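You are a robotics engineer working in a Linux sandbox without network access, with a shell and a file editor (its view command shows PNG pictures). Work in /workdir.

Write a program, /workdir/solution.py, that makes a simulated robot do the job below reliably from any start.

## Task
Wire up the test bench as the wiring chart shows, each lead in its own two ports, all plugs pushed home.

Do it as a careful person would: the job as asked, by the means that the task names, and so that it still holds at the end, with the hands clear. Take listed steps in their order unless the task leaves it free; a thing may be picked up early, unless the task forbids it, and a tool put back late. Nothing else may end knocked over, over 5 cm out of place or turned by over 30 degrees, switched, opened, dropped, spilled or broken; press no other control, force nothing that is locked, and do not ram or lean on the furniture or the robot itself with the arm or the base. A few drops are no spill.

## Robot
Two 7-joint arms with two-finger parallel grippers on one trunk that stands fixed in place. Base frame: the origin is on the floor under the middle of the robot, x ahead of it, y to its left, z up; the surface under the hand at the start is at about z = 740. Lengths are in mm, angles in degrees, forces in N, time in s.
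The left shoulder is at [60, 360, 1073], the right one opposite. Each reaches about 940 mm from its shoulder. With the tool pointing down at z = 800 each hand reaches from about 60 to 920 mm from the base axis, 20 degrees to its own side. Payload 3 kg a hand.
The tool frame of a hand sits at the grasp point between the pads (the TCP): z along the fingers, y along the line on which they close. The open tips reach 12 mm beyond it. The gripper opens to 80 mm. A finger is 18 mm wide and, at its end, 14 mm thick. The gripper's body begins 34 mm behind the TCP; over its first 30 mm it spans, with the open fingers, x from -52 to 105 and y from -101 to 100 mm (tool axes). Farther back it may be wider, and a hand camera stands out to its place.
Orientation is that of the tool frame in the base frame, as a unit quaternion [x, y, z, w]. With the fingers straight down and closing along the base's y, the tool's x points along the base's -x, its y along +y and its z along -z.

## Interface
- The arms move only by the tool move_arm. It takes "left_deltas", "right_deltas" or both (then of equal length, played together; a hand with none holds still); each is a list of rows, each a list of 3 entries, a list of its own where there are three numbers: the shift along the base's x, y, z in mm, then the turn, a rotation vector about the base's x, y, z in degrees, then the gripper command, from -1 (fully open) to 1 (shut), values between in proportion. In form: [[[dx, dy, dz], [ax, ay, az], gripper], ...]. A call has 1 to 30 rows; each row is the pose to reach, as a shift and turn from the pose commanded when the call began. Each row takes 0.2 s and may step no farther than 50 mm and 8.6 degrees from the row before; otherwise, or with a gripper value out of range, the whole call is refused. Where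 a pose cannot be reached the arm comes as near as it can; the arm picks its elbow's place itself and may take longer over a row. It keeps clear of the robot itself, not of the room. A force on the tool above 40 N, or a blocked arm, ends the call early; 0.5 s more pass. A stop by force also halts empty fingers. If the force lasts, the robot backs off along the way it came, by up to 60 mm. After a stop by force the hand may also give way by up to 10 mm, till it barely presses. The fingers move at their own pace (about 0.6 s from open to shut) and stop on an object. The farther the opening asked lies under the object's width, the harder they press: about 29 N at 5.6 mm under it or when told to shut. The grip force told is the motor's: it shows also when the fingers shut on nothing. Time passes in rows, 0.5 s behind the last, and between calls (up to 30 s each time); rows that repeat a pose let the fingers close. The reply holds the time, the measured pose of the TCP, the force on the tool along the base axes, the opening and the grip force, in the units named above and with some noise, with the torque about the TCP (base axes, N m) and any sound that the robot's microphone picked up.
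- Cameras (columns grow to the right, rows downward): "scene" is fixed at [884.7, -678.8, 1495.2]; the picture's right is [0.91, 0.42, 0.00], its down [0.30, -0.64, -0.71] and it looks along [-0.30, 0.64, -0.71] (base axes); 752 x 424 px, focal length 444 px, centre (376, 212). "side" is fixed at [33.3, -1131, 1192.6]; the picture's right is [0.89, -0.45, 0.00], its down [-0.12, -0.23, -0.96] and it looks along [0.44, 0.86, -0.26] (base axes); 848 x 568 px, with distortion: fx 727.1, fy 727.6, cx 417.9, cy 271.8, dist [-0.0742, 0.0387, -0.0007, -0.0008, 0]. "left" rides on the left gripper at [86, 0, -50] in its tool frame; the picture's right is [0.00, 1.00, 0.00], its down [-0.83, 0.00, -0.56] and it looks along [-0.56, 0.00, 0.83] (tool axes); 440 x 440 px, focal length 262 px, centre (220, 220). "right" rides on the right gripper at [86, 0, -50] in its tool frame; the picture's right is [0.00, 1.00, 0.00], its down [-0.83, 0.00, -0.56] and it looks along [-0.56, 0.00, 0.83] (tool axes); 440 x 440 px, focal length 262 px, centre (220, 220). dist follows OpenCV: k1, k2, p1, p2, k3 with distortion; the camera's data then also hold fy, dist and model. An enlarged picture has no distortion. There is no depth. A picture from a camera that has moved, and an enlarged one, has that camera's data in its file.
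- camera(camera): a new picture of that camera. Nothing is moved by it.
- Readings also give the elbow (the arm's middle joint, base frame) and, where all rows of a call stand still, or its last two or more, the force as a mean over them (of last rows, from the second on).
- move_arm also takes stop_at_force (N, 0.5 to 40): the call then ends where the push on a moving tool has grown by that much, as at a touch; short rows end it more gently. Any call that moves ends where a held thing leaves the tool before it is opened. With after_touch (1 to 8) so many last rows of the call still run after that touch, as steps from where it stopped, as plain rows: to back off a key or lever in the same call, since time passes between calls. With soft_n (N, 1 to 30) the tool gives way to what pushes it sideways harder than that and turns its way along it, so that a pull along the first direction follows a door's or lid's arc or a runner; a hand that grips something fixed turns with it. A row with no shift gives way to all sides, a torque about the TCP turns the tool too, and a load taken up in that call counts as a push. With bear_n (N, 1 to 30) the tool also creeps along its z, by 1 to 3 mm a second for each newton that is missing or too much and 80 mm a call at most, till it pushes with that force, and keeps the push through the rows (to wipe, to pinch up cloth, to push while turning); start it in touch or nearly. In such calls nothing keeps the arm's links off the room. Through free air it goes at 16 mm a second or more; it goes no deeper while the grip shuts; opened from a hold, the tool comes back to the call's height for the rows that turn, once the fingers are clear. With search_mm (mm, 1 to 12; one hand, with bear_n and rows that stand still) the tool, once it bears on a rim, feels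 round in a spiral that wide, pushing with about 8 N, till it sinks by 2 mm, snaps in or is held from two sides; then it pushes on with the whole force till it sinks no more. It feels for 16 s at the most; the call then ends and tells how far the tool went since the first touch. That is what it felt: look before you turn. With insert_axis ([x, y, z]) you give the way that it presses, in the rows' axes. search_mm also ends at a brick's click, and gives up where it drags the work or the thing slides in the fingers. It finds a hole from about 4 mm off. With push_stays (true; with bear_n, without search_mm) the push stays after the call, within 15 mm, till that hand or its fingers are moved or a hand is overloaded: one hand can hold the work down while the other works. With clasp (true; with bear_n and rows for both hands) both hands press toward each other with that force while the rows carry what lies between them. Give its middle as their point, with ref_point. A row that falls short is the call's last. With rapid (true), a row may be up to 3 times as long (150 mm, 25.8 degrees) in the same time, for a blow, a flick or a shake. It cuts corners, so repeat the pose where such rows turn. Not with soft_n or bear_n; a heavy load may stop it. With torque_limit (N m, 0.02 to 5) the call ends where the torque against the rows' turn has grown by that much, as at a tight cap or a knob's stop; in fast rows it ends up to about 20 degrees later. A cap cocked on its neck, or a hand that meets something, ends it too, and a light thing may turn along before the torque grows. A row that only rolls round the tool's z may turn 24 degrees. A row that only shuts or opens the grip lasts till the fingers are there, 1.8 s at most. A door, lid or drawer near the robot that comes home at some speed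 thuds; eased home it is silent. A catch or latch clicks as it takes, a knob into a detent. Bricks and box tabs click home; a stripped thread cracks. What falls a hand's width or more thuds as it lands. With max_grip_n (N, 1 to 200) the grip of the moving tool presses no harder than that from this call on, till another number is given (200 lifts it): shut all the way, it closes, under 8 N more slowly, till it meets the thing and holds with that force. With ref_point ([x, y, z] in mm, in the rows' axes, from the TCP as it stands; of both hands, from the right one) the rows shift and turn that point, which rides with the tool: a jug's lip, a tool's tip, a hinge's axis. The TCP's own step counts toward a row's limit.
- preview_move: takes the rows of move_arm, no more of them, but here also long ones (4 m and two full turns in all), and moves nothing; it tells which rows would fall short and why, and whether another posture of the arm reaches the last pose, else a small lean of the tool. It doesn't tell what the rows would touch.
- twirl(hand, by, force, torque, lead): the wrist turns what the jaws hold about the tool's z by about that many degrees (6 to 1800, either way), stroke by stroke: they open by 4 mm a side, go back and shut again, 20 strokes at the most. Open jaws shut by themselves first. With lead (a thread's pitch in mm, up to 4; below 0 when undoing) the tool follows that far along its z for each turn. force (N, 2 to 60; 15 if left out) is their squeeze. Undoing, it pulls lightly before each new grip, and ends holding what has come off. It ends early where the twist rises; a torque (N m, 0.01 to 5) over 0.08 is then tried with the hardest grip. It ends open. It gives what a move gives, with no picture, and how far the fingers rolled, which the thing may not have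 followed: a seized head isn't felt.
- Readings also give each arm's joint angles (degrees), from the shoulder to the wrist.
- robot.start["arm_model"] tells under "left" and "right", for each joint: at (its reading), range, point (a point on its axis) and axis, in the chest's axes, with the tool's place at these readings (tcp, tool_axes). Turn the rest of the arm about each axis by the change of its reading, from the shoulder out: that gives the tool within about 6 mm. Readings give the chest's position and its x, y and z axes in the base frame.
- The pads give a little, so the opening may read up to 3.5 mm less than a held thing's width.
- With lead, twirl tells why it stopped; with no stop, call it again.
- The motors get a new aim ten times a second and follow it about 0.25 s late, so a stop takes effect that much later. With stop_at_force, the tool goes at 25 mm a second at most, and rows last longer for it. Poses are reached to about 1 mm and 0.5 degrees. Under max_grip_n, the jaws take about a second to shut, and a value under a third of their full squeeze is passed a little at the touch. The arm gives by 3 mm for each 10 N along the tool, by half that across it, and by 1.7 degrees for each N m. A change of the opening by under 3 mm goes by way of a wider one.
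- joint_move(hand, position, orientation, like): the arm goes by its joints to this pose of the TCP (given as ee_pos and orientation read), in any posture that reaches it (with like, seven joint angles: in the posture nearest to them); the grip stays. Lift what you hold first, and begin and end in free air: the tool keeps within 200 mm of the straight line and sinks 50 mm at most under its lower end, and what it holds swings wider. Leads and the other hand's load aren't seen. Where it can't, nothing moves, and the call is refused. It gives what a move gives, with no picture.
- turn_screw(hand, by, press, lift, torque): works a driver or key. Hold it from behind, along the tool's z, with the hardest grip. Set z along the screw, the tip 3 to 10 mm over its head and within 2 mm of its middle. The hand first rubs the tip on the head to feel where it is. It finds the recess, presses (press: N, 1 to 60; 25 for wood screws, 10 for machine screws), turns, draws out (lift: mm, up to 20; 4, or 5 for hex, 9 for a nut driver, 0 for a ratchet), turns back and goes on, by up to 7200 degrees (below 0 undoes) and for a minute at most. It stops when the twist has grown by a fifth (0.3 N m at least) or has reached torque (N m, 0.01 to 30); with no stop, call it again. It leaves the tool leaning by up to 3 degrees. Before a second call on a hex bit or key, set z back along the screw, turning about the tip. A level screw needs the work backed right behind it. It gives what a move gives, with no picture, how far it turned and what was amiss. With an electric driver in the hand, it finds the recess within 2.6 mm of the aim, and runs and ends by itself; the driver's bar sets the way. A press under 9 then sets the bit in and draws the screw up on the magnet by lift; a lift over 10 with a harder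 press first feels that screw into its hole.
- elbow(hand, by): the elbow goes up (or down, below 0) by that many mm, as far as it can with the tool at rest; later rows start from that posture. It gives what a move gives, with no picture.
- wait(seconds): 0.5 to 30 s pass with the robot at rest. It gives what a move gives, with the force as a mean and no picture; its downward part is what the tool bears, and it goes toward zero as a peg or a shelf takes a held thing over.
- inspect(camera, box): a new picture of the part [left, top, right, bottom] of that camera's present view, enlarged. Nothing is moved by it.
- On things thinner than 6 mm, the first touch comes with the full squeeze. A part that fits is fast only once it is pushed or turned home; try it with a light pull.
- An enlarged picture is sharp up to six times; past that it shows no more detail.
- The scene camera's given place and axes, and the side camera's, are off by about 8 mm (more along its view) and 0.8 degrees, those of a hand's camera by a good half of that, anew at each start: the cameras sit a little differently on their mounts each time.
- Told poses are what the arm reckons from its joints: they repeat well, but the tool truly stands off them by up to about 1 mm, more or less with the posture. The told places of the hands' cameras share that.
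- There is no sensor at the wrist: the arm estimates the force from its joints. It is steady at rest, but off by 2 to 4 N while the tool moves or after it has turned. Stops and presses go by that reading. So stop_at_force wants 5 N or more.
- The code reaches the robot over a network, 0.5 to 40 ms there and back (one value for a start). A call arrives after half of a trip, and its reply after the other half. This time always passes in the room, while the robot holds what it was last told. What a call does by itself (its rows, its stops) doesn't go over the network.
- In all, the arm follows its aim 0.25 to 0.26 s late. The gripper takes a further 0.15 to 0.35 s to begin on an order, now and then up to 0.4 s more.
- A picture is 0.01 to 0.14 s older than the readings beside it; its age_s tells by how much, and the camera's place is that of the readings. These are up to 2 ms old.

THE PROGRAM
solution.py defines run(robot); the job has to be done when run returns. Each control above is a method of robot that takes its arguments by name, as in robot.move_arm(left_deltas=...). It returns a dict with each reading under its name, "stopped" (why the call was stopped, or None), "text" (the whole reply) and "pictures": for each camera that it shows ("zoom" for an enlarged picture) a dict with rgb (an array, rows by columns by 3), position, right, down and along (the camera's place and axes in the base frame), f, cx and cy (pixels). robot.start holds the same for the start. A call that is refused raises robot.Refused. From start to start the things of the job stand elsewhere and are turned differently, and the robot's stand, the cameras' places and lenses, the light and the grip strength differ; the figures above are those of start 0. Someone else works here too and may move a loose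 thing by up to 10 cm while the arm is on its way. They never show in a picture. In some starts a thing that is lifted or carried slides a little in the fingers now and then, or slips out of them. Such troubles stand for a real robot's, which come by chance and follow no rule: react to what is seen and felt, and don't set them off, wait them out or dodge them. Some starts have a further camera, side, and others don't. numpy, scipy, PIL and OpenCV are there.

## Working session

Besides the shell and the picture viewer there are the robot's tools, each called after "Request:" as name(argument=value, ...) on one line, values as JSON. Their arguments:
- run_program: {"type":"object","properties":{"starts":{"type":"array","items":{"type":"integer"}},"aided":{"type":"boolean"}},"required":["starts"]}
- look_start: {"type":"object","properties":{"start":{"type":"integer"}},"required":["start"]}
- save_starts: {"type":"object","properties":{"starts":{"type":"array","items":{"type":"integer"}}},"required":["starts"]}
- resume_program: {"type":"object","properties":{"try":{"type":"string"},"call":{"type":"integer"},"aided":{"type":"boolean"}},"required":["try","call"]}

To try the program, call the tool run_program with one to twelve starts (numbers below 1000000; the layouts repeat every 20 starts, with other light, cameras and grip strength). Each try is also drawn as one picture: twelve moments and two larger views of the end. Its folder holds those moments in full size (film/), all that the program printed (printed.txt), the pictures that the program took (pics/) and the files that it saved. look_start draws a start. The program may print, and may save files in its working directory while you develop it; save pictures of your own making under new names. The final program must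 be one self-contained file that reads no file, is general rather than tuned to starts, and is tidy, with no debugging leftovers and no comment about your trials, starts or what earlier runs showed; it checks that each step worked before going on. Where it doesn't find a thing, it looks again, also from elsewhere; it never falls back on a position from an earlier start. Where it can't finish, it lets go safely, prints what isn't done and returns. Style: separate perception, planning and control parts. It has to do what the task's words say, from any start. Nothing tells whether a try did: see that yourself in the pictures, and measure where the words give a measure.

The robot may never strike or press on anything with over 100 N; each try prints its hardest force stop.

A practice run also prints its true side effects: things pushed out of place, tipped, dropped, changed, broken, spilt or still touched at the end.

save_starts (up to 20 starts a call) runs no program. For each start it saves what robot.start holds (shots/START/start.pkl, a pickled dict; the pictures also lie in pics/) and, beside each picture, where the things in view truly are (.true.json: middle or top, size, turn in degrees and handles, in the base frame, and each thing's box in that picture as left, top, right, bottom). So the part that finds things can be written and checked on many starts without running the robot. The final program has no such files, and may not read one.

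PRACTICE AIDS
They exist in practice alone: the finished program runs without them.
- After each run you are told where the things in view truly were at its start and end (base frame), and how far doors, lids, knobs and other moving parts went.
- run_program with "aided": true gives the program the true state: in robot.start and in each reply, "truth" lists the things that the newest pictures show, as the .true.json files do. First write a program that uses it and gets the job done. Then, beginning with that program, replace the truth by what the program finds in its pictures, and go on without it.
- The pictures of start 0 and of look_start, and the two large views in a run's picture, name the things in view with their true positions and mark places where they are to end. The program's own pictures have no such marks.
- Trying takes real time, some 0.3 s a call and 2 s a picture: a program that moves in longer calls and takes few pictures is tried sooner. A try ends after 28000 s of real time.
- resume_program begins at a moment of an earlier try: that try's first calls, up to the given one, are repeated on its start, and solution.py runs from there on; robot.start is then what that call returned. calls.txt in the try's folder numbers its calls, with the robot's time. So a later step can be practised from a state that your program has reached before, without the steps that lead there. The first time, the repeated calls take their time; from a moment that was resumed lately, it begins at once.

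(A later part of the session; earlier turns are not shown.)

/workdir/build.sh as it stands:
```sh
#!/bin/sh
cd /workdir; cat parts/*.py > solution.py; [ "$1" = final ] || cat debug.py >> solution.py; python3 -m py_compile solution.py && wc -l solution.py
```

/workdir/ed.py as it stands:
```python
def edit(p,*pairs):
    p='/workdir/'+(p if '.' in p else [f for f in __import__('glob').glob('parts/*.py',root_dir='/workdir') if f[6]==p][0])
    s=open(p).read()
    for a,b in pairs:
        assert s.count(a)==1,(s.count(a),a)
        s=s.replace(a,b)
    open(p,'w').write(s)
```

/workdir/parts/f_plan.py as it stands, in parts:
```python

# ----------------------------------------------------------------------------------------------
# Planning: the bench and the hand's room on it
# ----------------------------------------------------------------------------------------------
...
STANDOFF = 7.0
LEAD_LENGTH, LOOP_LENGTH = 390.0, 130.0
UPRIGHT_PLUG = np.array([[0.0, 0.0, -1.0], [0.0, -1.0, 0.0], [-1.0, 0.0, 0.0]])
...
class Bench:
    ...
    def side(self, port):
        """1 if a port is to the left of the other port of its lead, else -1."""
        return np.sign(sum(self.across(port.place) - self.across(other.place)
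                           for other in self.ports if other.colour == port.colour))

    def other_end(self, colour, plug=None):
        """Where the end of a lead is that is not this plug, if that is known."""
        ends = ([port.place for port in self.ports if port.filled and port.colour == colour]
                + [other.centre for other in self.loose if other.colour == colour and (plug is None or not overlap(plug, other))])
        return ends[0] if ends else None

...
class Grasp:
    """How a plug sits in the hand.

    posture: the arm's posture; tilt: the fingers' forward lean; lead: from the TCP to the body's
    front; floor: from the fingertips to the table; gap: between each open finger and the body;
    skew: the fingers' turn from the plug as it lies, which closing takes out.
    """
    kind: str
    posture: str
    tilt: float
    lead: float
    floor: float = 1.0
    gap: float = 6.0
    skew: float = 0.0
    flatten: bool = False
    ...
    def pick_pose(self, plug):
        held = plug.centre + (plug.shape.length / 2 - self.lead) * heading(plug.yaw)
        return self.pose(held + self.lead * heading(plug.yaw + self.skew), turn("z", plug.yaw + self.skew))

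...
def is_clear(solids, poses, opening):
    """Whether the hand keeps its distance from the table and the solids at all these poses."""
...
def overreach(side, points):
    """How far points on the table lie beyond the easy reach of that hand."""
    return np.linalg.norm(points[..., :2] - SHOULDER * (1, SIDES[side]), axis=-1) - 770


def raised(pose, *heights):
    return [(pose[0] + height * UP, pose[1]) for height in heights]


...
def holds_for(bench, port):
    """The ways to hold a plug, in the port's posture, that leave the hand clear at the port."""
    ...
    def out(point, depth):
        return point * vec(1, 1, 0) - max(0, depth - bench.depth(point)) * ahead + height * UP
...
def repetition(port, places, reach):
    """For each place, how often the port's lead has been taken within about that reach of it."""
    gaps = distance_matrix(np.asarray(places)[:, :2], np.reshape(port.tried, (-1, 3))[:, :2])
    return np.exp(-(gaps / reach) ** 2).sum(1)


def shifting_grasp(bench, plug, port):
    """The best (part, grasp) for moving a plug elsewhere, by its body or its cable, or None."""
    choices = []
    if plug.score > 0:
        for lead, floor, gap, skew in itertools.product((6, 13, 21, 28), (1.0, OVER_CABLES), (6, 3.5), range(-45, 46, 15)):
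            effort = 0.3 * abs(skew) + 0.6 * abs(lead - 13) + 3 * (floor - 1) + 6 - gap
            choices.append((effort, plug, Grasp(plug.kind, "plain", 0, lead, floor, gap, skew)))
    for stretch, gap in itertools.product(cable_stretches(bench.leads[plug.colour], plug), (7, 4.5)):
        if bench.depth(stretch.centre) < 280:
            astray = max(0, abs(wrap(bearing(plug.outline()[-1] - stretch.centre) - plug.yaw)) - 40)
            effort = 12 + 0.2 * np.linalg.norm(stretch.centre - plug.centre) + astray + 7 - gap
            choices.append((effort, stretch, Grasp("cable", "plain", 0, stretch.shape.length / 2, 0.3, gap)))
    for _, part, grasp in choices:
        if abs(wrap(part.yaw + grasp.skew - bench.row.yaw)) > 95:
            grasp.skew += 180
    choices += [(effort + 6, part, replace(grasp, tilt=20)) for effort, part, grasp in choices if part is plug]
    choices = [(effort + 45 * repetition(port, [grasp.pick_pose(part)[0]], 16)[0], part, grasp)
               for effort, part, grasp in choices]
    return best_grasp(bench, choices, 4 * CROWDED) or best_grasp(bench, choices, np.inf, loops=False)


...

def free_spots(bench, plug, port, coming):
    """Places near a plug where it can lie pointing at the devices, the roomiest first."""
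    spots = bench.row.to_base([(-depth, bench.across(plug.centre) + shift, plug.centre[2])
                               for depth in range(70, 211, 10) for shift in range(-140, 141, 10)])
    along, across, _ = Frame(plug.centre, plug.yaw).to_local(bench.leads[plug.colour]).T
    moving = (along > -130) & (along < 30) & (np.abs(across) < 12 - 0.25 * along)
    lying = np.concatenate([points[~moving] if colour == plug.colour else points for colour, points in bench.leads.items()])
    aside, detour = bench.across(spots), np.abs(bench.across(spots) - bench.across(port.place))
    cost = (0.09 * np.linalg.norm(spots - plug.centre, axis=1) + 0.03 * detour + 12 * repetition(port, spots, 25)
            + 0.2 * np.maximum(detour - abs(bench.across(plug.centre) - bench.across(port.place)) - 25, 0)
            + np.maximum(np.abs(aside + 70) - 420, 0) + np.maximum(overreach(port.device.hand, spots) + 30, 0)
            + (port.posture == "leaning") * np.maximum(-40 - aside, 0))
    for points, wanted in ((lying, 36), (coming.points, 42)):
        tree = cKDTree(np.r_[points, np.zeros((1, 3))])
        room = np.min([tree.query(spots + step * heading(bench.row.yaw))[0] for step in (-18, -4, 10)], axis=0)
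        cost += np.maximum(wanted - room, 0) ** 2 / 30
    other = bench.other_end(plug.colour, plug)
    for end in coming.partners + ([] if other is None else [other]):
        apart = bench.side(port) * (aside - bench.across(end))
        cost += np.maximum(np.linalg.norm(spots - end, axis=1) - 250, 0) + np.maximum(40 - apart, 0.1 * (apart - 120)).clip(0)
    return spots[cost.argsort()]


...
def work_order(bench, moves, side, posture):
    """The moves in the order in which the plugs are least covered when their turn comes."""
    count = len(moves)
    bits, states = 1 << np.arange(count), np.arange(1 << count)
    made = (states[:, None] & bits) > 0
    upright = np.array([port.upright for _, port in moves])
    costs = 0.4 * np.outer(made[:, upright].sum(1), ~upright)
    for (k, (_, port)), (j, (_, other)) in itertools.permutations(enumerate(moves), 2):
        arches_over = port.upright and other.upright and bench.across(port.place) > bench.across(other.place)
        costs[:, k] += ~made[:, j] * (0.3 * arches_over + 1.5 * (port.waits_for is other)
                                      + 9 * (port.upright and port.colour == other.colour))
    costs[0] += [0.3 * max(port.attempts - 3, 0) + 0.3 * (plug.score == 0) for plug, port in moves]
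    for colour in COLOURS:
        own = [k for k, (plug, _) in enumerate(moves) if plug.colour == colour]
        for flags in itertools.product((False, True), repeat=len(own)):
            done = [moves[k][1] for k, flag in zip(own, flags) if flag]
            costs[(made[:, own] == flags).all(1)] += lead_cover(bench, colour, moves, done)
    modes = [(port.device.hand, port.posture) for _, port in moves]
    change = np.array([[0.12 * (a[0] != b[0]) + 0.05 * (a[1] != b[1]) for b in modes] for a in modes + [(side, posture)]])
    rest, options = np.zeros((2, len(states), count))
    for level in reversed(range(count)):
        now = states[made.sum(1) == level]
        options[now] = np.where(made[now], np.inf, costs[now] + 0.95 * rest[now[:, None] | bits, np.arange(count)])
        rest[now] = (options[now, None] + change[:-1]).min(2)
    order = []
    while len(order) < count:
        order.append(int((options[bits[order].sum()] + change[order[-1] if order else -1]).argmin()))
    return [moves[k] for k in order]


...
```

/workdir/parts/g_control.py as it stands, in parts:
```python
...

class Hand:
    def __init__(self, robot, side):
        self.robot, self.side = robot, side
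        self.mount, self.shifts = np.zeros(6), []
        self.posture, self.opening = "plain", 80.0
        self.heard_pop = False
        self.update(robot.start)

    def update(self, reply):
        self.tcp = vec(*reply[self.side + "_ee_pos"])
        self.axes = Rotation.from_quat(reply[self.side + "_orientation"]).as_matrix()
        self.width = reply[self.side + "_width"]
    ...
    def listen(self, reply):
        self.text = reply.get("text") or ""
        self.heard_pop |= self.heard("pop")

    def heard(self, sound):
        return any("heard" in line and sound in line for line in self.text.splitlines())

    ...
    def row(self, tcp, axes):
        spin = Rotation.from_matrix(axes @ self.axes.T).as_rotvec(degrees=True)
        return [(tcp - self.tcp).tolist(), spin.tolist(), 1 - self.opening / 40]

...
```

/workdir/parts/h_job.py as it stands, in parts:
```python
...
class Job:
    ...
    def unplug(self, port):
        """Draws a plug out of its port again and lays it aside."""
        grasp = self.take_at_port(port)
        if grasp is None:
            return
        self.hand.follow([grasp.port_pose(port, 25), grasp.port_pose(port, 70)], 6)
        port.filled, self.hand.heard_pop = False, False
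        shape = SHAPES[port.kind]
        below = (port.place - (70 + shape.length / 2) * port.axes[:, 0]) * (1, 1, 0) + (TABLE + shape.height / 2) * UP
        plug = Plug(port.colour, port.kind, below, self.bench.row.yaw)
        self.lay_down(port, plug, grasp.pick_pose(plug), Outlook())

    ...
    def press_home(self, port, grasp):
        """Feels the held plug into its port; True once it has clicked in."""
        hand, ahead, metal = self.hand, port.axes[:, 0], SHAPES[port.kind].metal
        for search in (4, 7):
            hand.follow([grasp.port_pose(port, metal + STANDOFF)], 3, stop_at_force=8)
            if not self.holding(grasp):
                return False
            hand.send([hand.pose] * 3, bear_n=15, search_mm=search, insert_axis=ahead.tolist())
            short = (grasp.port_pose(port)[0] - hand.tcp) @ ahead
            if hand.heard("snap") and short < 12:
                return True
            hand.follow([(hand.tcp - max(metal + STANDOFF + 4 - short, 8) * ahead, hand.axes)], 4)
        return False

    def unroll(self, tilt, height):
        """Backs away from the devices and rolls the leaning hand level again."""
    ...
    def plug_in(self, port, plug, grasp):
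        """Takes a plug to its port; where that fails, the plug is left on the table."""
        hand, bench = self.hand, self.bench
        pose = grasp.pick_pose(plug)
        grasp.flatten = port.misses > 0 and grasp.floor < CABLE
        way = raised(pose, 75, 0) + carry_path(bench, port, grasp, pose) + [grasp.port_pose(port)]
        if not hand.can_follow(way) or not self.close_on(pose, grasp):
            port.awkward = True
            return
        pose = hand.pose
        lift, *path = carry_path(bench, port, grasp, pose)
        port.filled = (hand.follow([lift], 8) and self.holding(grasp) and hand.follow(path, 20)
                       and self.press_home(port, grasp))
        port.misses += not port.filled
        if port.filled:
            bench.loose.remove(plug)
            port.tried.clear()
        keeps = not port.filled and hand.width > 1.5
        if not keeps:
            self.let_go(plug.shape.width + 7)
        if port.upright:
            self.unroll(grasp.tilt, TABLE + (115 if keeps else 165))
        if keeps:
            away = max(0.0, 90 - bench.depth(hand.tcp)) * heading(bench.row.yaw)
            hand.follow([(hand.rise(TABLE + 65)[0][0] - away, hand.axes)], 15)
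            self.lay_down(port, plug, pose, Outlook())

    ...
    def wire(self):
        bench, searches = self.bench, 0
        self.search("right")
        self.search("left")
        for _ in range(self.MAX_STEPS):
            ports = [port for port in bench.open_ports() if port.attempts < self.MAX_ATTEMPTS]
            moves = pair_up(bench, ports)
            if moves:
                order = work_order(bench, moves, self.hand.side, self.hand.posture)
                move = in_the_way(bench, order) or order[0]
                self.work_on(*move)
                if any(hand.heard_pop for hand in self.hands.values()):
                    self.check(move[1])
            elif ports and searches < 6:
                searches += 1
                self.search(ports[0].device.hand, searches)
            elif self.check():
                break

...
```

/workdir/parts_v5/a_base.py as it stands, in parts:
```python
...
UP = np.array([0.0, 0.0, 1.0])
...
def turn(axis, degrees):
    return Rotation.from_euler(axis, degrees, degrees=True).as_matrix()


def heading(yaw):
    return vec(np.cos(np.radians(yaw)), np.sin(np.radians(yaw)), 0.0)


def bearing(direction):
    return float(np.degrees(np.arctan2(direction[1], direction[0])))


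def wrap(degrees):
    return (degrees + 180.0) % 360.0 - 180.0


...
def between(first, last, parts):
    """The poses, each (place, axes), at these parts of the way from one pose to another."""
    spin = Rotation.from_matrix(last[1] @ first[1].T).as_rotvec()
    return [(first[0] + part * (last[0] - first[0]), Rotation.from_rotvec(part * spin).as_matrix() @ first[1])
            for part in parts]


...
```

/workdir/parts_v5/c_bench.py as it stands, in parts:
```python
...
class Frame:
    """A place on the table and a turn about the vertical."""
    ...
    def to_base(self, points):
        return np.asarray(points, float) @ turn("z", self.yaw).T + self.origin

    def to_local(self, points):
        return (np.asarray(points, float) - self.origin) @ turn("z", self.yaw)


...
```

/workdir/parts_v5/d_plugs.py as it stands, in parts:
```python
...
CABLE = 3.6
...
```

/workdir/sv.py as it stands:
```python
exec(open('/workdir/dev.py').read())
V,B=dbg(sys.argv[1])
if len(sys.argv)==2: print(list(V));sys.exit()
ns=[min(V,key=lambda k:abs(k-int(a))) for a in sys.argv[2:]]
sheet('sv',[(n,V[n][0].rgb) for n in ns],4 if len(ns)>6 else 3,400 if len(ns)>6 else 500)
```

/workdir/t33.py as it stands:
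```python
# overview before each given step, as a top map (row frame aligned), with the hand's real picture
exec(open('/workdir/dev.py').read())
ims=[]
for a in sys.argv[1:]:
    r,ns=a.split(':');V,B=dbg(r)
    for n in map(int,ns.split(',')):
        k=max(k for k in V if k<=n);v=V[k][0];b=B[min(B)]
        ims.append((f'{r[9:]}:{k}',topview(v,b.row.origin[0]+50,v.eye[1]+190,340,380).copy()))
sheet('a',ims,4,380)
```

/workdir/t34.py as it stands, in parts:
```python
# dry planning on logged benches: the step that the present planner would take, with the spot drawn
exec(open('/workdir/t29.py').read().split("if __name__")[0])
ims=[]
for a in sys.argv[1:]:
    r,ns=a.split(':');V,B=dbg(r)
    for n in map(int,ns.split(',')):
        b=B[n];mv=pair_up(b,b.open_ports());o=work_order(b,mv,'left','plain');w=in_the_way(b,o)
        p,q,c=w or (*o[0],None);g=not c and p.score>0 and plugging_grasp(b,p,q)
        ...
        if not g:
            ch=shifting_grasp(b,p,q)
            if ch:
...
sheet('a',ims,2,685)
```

```bash
cd /workdir && python3 - <<'EOF'
s=open('parts/f_plan.py').read()
a=s.index('def free_spots(');b=s.index('# ----------------------------------------------------------------------------------------------\n# Planning: the order')
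new='''def landings(bench, plug, pose):
    """Ways to lay down a plug that was taken at a pose: TCPs, turns of the hand, the plug's places, and efforts.

    The plug rides with a hand that holds it or its cable close by, and trails behind one that is farther off.
    """
    arm = plug.centre - pose[0]
    length = np.linalg.norm(arm[:2])
    facing = wrap(bearing(pose[1][:, 1]) - bench.row.yaw) % 180 - 90
    grid = bench.row.to_base([(-depth, bench.across(plug.centre) + shift, plug.centre[2])
                              for depth in range(70, 211 if length < STIFF_LENGTH else 276, 10)
                              for shift in range(-140, 141, 10)])
    if length < STIFF_LENGTH:
        swing = np.clip(-wrap(plug.yaw - bench.row.yaw), -90 - facing, 90 - facing)
        return grid - turn("z", swing) @ arm, np.full(len(grid), swing), grid, np.zeros(len(grid))
    tcps, spots = grid - arm[2] * UP, plug.centre
    for hands in np.linspace(pose[0], tcps, 16):
        spots = hands + np.linalg.norm(arm) * (spots - hands) / np.linalg.norm(spots - hands, axis=1)[:, None]
    yaws = np.array([bearing(line) for line in spots - tcps])
    efforts = (0.2 * np.maximum(np.abs(wrap(yaws - bench.row.yaw)) - 25, 0)
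               + 0.5 * np.maximum(length + 30 - np.linalg.norm(tcps - plug.centre, axis=1), 0)
               + np.maximum(70 - bench.depth(spots), 0))
    return tcps, np.clip(wrap(yaws - bearing(arm)), -90 - facing, 90 - facing), spots, efforts


def spot_costs(bench, plug, port, coming, spots):
    """How ill each spot suits a plug: crowded now or later, out of reach, or far from where it has to go."""
    along, across, _ = Frame(plug.centre, plug.yaw).to_local(bench.leads[plug.colour]).T
    moving = (along > -130) & (along < 30) & (np.abs(across) < 12 - 0.25 * along)
    lying = np.concatenate([points[~moving] if colour == plug.colour else points
                            for colour, points in bench.leads.items()])
    aside, detour = bench.across(spots), np.abs(bench.across(spots) - bench.across(port.place))
    cost = (0.09 * np.linalg.norm(spots - plug.centre, axis=1) + 0.03 * detour + 12 * repetition(port, spots, 25)
            + 0.2 * np.maximum(detour - abs(bench.across(plug.centre) - bench.across(port.place)) - 25, 0)
            + np.maximum(np.abs(aside + 70) - 420, 0) + np.maximum(overreach(port.device.hand, spots) + 30, 0)
            + (port.posture == "leaning") * np.maximum(-40 - aside, 0))
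    for points, wanted in ((lying, 36), (coming.points, 42)):
        tree = cKDTree(np.r_[points, np.zeros((1, 3))])
        room = np.min([tree.query(spots + step * heading(bench.row.yaw))[0] for step in (-18, -4, 10)], axis=0)
        cost += np.maximum(wanted - room, 0) ** 2 / 30
    other = bench.other_end(plug.colour, plug)
    for end in coming.partners + ([] if other is None else [other]):
        apart = bench.side(port) * (aside - bench.across(end))
        cost += (np.maximum(np.linalg.norm(spots - end, axis=1) - 250, 0)
                 + np.maximum(40 - apart, 0.1 * (apart - 120)).clip(0))
    return cost


def resting_path(bench, plug, port, taken_at, start, coming):
    """The way from start to just above a free spot that keeps the hand clear, now and later, and the lead slack."""
    other = bench.other_end(plug.colour, plug)
    slack = LEAD_LENGTH - 40 - np.linalg.norm(taken_at[0] - plug.centre)
    height = max(27, start[0][2] - taken_at[0][2])
    first = (start[0] + (taken_at[0][2] + height - start[0][2]) * UP, start[1])
    solids, holds = bench.solids(), holds_for(bench, port)
    tcps, swings, spots, efforts = landings(bench, plug, taken_at)
    for k in (efforts + spot_costs(bench, plug, port, coming, spots)).argsort()[:300]:
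        pose = (tcps[k], turn("z", swings[k]) @ taken_at[1])
        last, near = raised(pose, height, 16)
        picks = [hold.pick_pose(replace(plug, centre=spots[k], yaw=bench.row.yaw)) for hold in holds[:1]]
        if ((other is None or np.linalg.norm(pose[0] - other) < slack)
                and is_clear(solids + coming.solids, picks, 28.0)
                and is_clear(solids, between(first, last, (0.25, 0.5, 0.75, 1)) + [pose], 28.0)):
            return [first, last, near]
    return [first] + raised(taken_at, height, 16)


'''
s=s[:a]+new+s[b:]
s=s.replace('LEAD_LENGTH, LOOP_LENGTH = 390.0, 130.0','LEAD_LENGTH, LOOP_LENGTH, STIFF_LENGTH = 390.0, 130.0, 65.0').replace('1.5 * (port.waits_for is other)','4 * (port.waits_for is other)')
s=s.replace('''    skew: the fingers' turn from the plug as it lies, which closing takes out.
''','''    skew: the fingers' turn from the plug as it lies, which closing takes out;
    flatten: the fingers close lightly on their way down, to press a cocked plug flat.
''')
open('parts/f_plan.py','w').write(s)
exec(open('/workdir/ed.py').read())
edit('h',('''        grasp.flatten = port.misses > 0 and grasp.floor < CABLE''','''        grasp.flatten = port.misses % 3 > 0 and grasp.floor < CABLE'''),
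('''        port.misses += not port.filled
        if port.filled:
            bench.loose.remove(plug)
            port.tried.clear()
''','''        if port.filled:
            bench.loose.remove(plug)
            port.tried.clear()
        else:
            port.tried.append(pose[0])
            port.misses += 1
            port.awkward = port.misses % 2 == 0
'''))
EOF
./build.sh && python3 t34.py 017_start116:156,171,389,444,459,490 017_start105:74,91
```

```text
1878 solution.py
```

View /workdir/v/a.png

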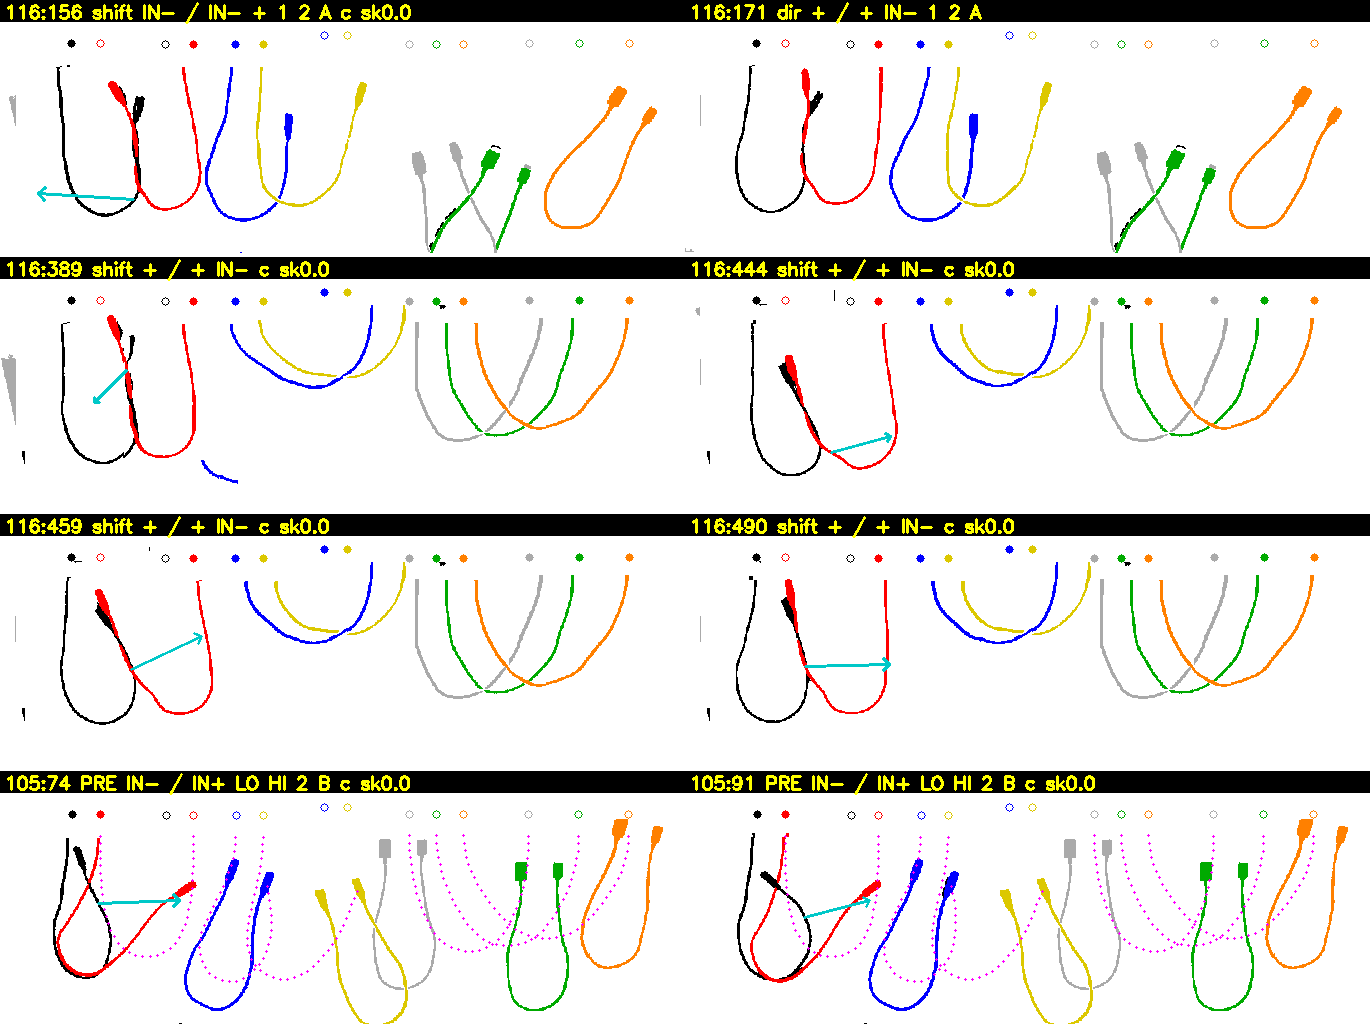

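```bash
cd /workdir && cat > /tmp/e.py <<'EOF'
exec(open('/workdir/ed.py').read())
edit('f',
('''def landings(bench, plug, pose):
    """Ways to lay down a plug that was taken at a pose: TCPs, turns of the hand, the plug's places, and efforts.
''','''def landings(bench, plug, pose, cost):
    """Ways to lay down a plug that was taken at a pose: TCPs, turns of the hand, the plug's places, and costs.
'''),
('np.full(len(grid), swing), grid, np.zeros(len(grid))','np.full(len(grid), swing), grid, cost(grid)'),
('''    efforts = (0.2 * np.maximum(np.abs(wrap(yaws - bench.row.yaw)) - 25, 0)
               + 0.5 * np.maximum(length + 30 - np.linalg.norm(tcps - plug.centre, axis=1), 0)
               + np.maximum(70 - bench.depth(spots), 0))
    return tcps, np.clip(wrap(yaws - bearing(arm)), -90 - facing, 90 - facing), spots, efforts
''','''    costs = (cost(spots) + 0.3 * cost(tcps) + np.maximum(70 - bench.depth(spots), 0)
             + 0.2 * np.maximum(np.abs(wrap(yaws - bench.row.yaw)) - 25, 0)
             + 0.5 * np.maximum(length + 30 - np.linalg.norm(tcps - plug.centre, axis=1), 0))
    return tcps, np.clip(wrap(yaws - bearing(arm)), -90 - facing, 90 - facing), spots, costs
'''),
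('''    tcps, swings, spots, efforts = landings(bench, plug, taken_at)
    for k in (efforts + spot_costs(bench, plug, port, coming, spots)).argsort()[:300]:
''','''    cost = functools.partial(spot_costs, bench, plug, port, coming)
    tcps, swings, spots, costs = landings(bench, plug, taken_at, cost)
    for k in costs.argsort()[:300]:
'''))
EOF
python3 /tmp/e.py; ./build.sh && python3 t34.py 017_start116:156,444,490 017_start105:74 017_start114:176 017_start103:273 016_start52:277 015_start21:222
```

```text
1879 solution.py
```

View /workdir/v/a.png

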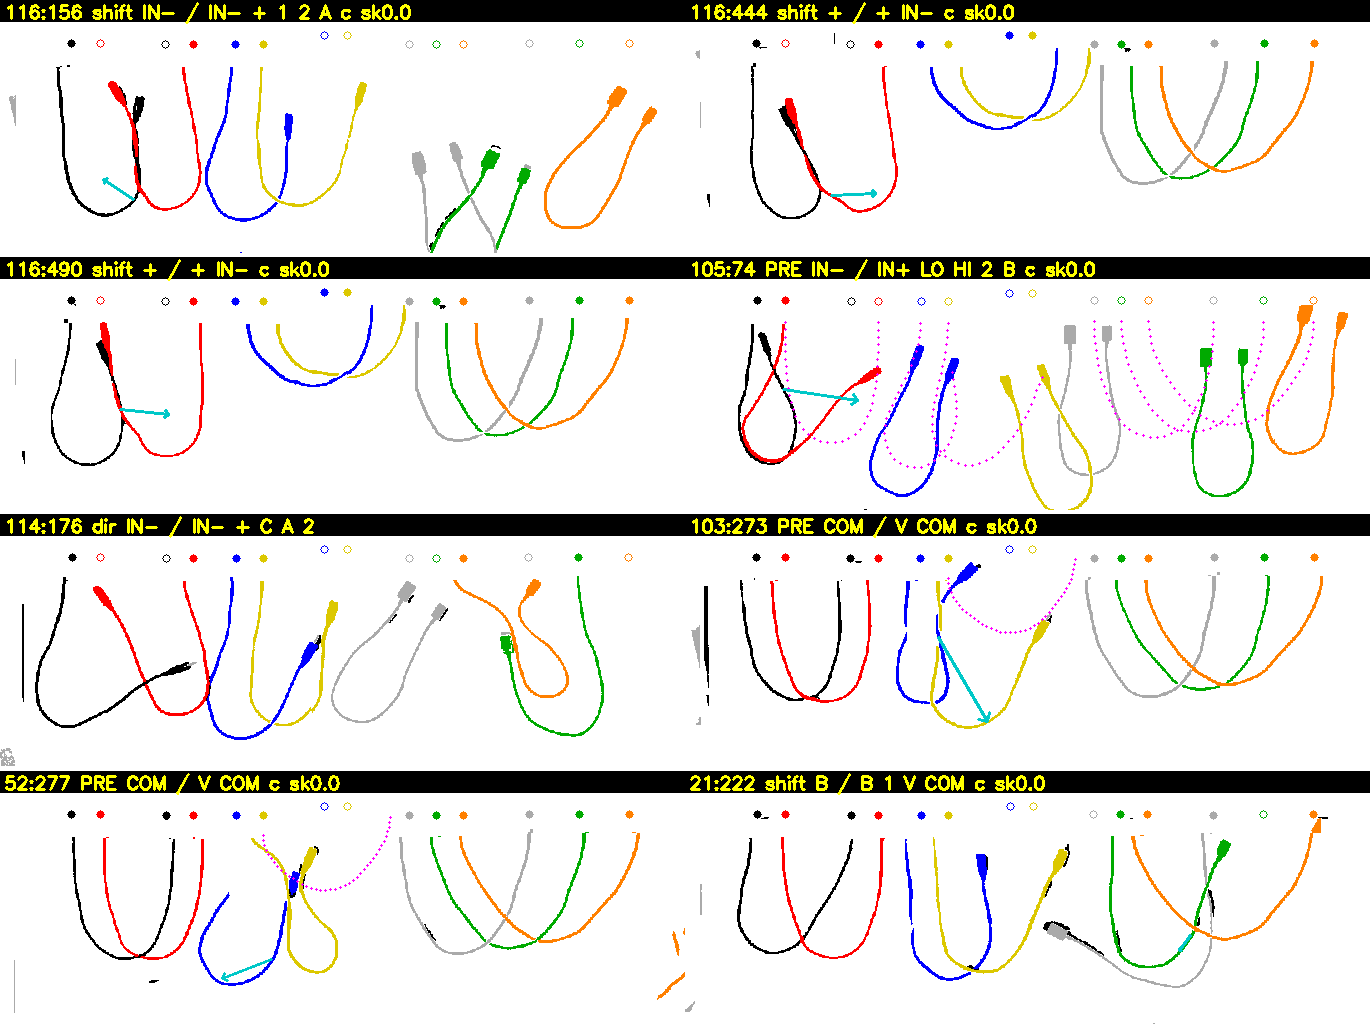

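```bash
cd /workdir && cat > /tmp/e.py <<'EOF'
exec(open('/workdir/ed.py').read())
edit('f',
('''    other = bench.other_end(plug.colour, plug)
    slack = LEAD_LENGTH - 40 - np.linalg.norm(taken_at[0] - plug.centre)
''',''),
('''        if ((other is None or np.linalg.norm(pose[0] - other) < slack)
                and is_clear(solids + coming.solids, picks, 28.0)
''','''        if (slack(bench, plug, taken_at[0], pose[0]) > 0 and is_clear(solids + coming.solids, picks, 28.0)
'''),
('''def shifting_grasp(''','''def slack(bench, plug, held, place):
    """How much of a lead is to spare once the point where it is held has been taken to a place."""
    other = bench.other_end(plug.colour, plug)
    span = 0 if other is None else np.linalg.norm(place - other)
    return LEAD_LENGTH - 20 - np.linalg.norm(held - plug.centre) - span


def shifting_grasp('''),
('''            effort = 12 + 0.2 * np.linalg.norm(stretch.centre - plug.centre) + astray + 7 - gap
''','''            tight = 0.5 * max(0, 60 - slack(bench, plug, stretch.centre, stretch.centre))
            effort = 12 + 0.2 * np.linalg.norm(stretch.centre - plug.centre) + astray + tight + 7 - gap
'''))
EOF
python3 /tmp/e.py; ./build.sh && python3 t34.py 017_start116:156,444,490 017_start105:74 && python3 mkres.py 017_start116 74 9
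```

```text
1884 solution.py
1884 solution.py
```

Request:
resume_program(try="017_start116", call=74)

```text
start 116: the program ran to its end; ended at 432 s after 152 calls; force stops 0; side effects: none; picture: runs/020_start116/film.png
truly, at the start (base frame, mm): black lead middle [500.0, 257.0, 743.0]; black plug middle [623.0, 257.0, 745.0], turned -103.0 degrees; black plug middle [609.0, 207.0, 745.0], turned -102.0 degrees; red lead middle [499.0, 186.0, 743.0]; red plug middle [611.0, 140.0, 745.0], turned -124.0 degrees; red plug middle [582.0, 96.0, 745.0], turned -124.0 degrees; blue lead middle [489.0, -3.0, 744.0]; blue plug middle [610.0, 23.0, 745.0], turned -90.0 degrees; blue plug middle [605.0, -31.0, 745.0], turned -88.0 degrees; yellow lead middle [543.0, -81.0, 743.0]; yellow plug middle [664.0, -85.0, 745.0], turned -104.0 degrees; yellow plug middle [652.0, -135.0, 745.0], turned -104.0 degrees; white lead middle [446.0, -273.0, 743.0]; white plug middle [549.0, -215.0, 744.0], turned -79.0 degrees; white plug middle [565.0, -268.0, 743.0], turned -72.0 degrees; green lead middle [442.0, -288.0, 743.0]
truly, at the end (base frame, mm): black lead middle [591.0, 208.0, 754.0]; black plug middle [707.0, 270.0, 770.0], turned -90.0 degrees; black plug middle [707.0, 138.0, 770.0], turned -90.0 degrees; red lead middle [591.0, 162.0, 755.0]; red plug middle [707.0, 230.0, 770.0], turned -90.0 degrees; red plug middle [707.0, 100.0, 770.0], turned -90.0 degrees; blue lead middle [550.0, 34.0, 748.0]; blue plug middle [707.0, 40.0, 770.0], turned -90.0 degrees; blue plug middle [607.0, -33.0, 746.0], turned -91.0 degrees; yellow lead middle [566.0, -43.0, 750.0]; yellow plug middle [707.0, 2.0, 770.0], turned -90.0 degrees;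 yellow plug middle [652.0, -135.0, 746.0], turned -106.0 degrees; white lead middle [485.0, -212.0, 742.0]; white plug middle [623.0, -187.0, 744.0], turned -92.0 degrees; white plug middle [567.0, -269.0, 743.0], turned -74.0 degrees; green lead middle [441.0, -289.0, 743.0]
RESULT filled 6
Not done: the blue lead is not in meter COM.
Not done: the yellow lead is not in meter V.
Not done: the white lead is not in charger 1.
Not done: the green lead is not in charger 2.
Not done: the orange lead is not in charger 3.
Not done: the white lead is not in phone A.
Not done: the green lead is not in phone B.
Not done: the orange lead is not in phone C.
```

```bash
cd /workdir; r=$(ls runs | tail -1); python3 lg.py $r; python3 t33.py $r:$(grep STEP runs/$r/log.txt | tail -n +2 | sed 's/^\[\([0-9]*\) .*/\1/' | paste -sd,)
```

```text
0 IN- blaa 666,199 #0 |-51° s.76 |OK l40 l18.5 f0.5 w9.8 |13 HEARD: POP |14 short joint 6 at its end (1 is at the  |laid 598,219
19 IN- blaa 637,212 #1 |-22° s.79 |touch |OK p0 l6 f4.6 w9.8 |laid 635,150
35:IN+ 51:LO 67:HI 82:IN- 99:+ 
114 1 whia 552,-215 #0 |13° s.88 |OK p0 l13.5 f0.8 w15.3 |127 went[11.9, 2.4, 9] |FAIL [-17.1 -0.1 1.3] w0.0
134 1 whia 707,-203 #1 |4° s.79 |OK cable@659,-205 f0.4 w2.5 |140 HEARD: POP |laid 580,-181 |m150 |m152 |152 RESULT filled 6
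```

View /workdir/v/a.png

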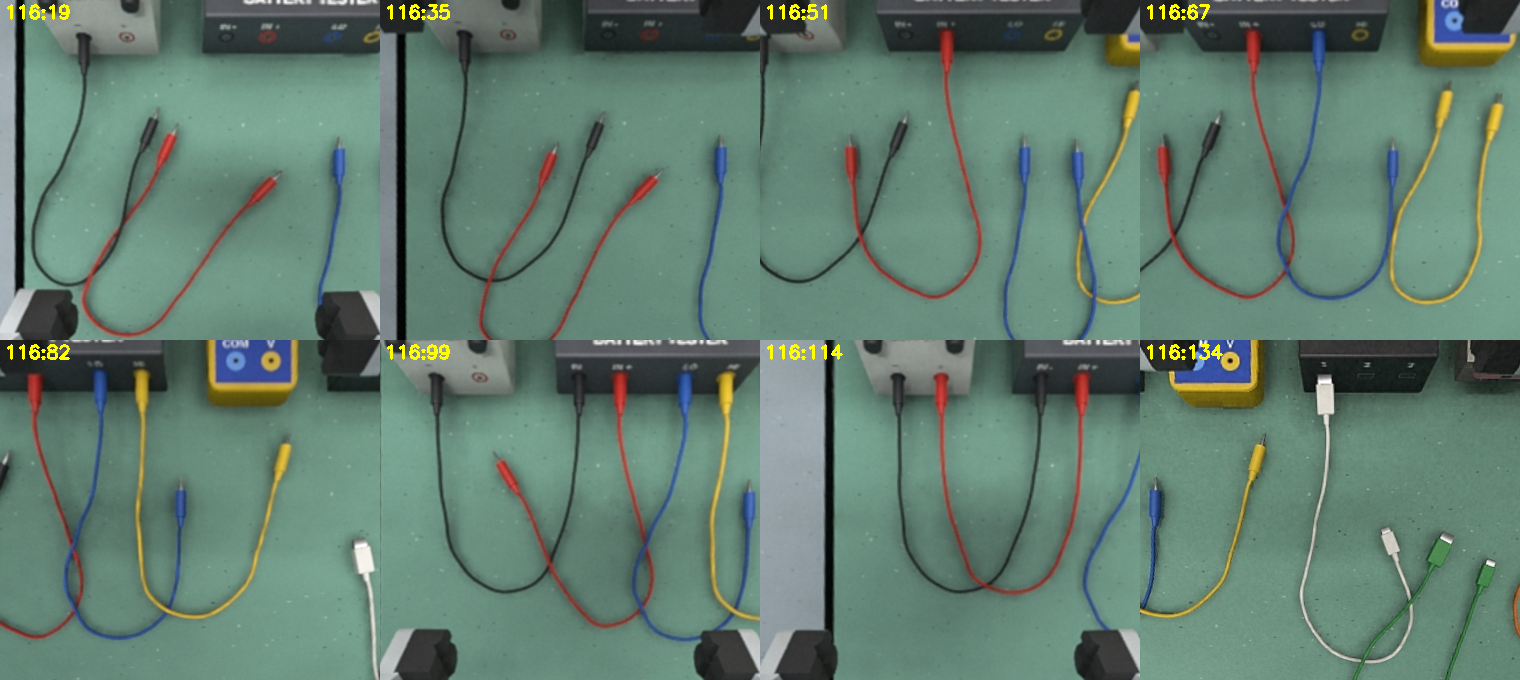

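```bash
cd /workdir && sed -n '/^\[114 /,/^\[141 /p' runs/020_start116/log.txt | cut -c1-400; grep -n "^\[1[345] " runs/020_start116/log.txt | cut -c1-400; python3 sv.py 020_start116 120 134 136
```

```text
[114 t349] STEP charger 1 plain white/a [ 551.6 -214.7] 13 s0.80 try 0  j [   7.  -10.    3.  150. -106.    7.  -66.] loose 8 / 8 real536 cpu43
[119 t361] close_look white/a [ 548.6 -215.7] 13 s0.88 
[123 t369] close_on True usb-a plain tilt0 lead13.5 floor0.8 gap6 skew-0 at [ 548.1 -215.8] shut15.3
[127 t386]   ~ move_arm the right went: [11.9, 2.4, 9.8] | (right hand): the held thing left the tool; 
[129 t389]   ~ move_arm heard: snap
[129 t389] press_home charger 1 False off [-17.1  -0.1   1.3] w0.0
[134 t395] STEP charger 1 plain white/a [ 706.6 -203.1] 4 s0.79 try 1  j [ 11.  18.   4. 106.   4.  73.  13.] loose 8 / 8 real596 cpu47
[136 t399] close_look white/a [ 706.6 -203.1] 4 s0.79 
[139 t406] close_on True cable plain tilt0 lead9.0 floor0.4 gap7 skew0 at [ 659.1 -205.3] shut2.5
[140 t407]   ~ move_arm heard: pop
[145 t415] lay_down [ 580.9 -181.7  850.3]
[150 t425] measure [('tester IN-', -1.5), ('tester IN+', -0.5), ('tester LO', -0.5), ('tester HI', -2.0)]
[152 t432] measure [('supply -', -0.5), ('supply +', 0.5)]
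[152 t432] RESULT filled 6
4:[13 t158]   ~ move_arm heard: pop
5:[14 t160]   ~ move_arm left hand out of reach, approached as far as the arm can: row 4 (row 4: joint 6 at its end (1 is at the shoulder); short by 11.0 mm and 0.0 degrees)
```

View /workdir/v/sv.png

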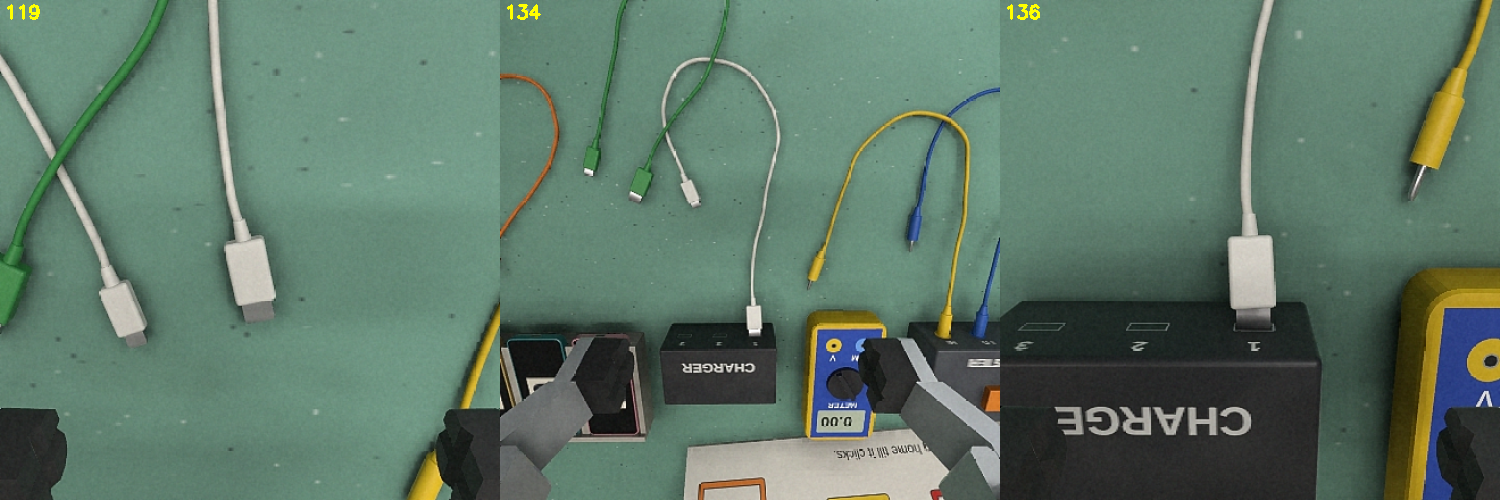

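```bash
cd /workdir && cat > /tmp/e.py <<'EOF'
exec(open('/workdir/ed.py').read())
edit('g',
('''        self.heard_pop = False
''','''        self.doubtful = False
'''),
('''        self.heard_pop |= self.heard("pop")''','''        self.doubtful |= self.heard("pop")'''),
('''class Hand:
''','''class Hand:
    """One arm with its gripper and camera. doubtful: something has happened that calls for a check of the ports."""

'''))
edit('h',
('''        port.filled, self.hand.heard_pop = False, False''','''        port.filled, self.hand.doubtful = False, False'''),
('''            hand.heard_pop = False
''','''            hand.doubtful = False
'''),
('''any(hand.heard_pop for''','''any(hand.doubtful for'''),
('''        """Feels the held plug into its port; True once it has clicked in."""''','''        """Feels the held plug into its port; True once it has clicked in, or has been left there to be checked."""'''),
('''            if hand.heard("snap") and short < 12:
                return True
''','''            if hand.heard("snap") and short < 12:
                return True
            if not port.upright and (hand.width < 1.5 or "left the tool" in hand.text):
                hand.doubtful = True
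                return True
'''))
EOF
python3 /tmp/e.py; ./build.sh; cp -r parts parts_v6
```

```text
1889 solution.py
```

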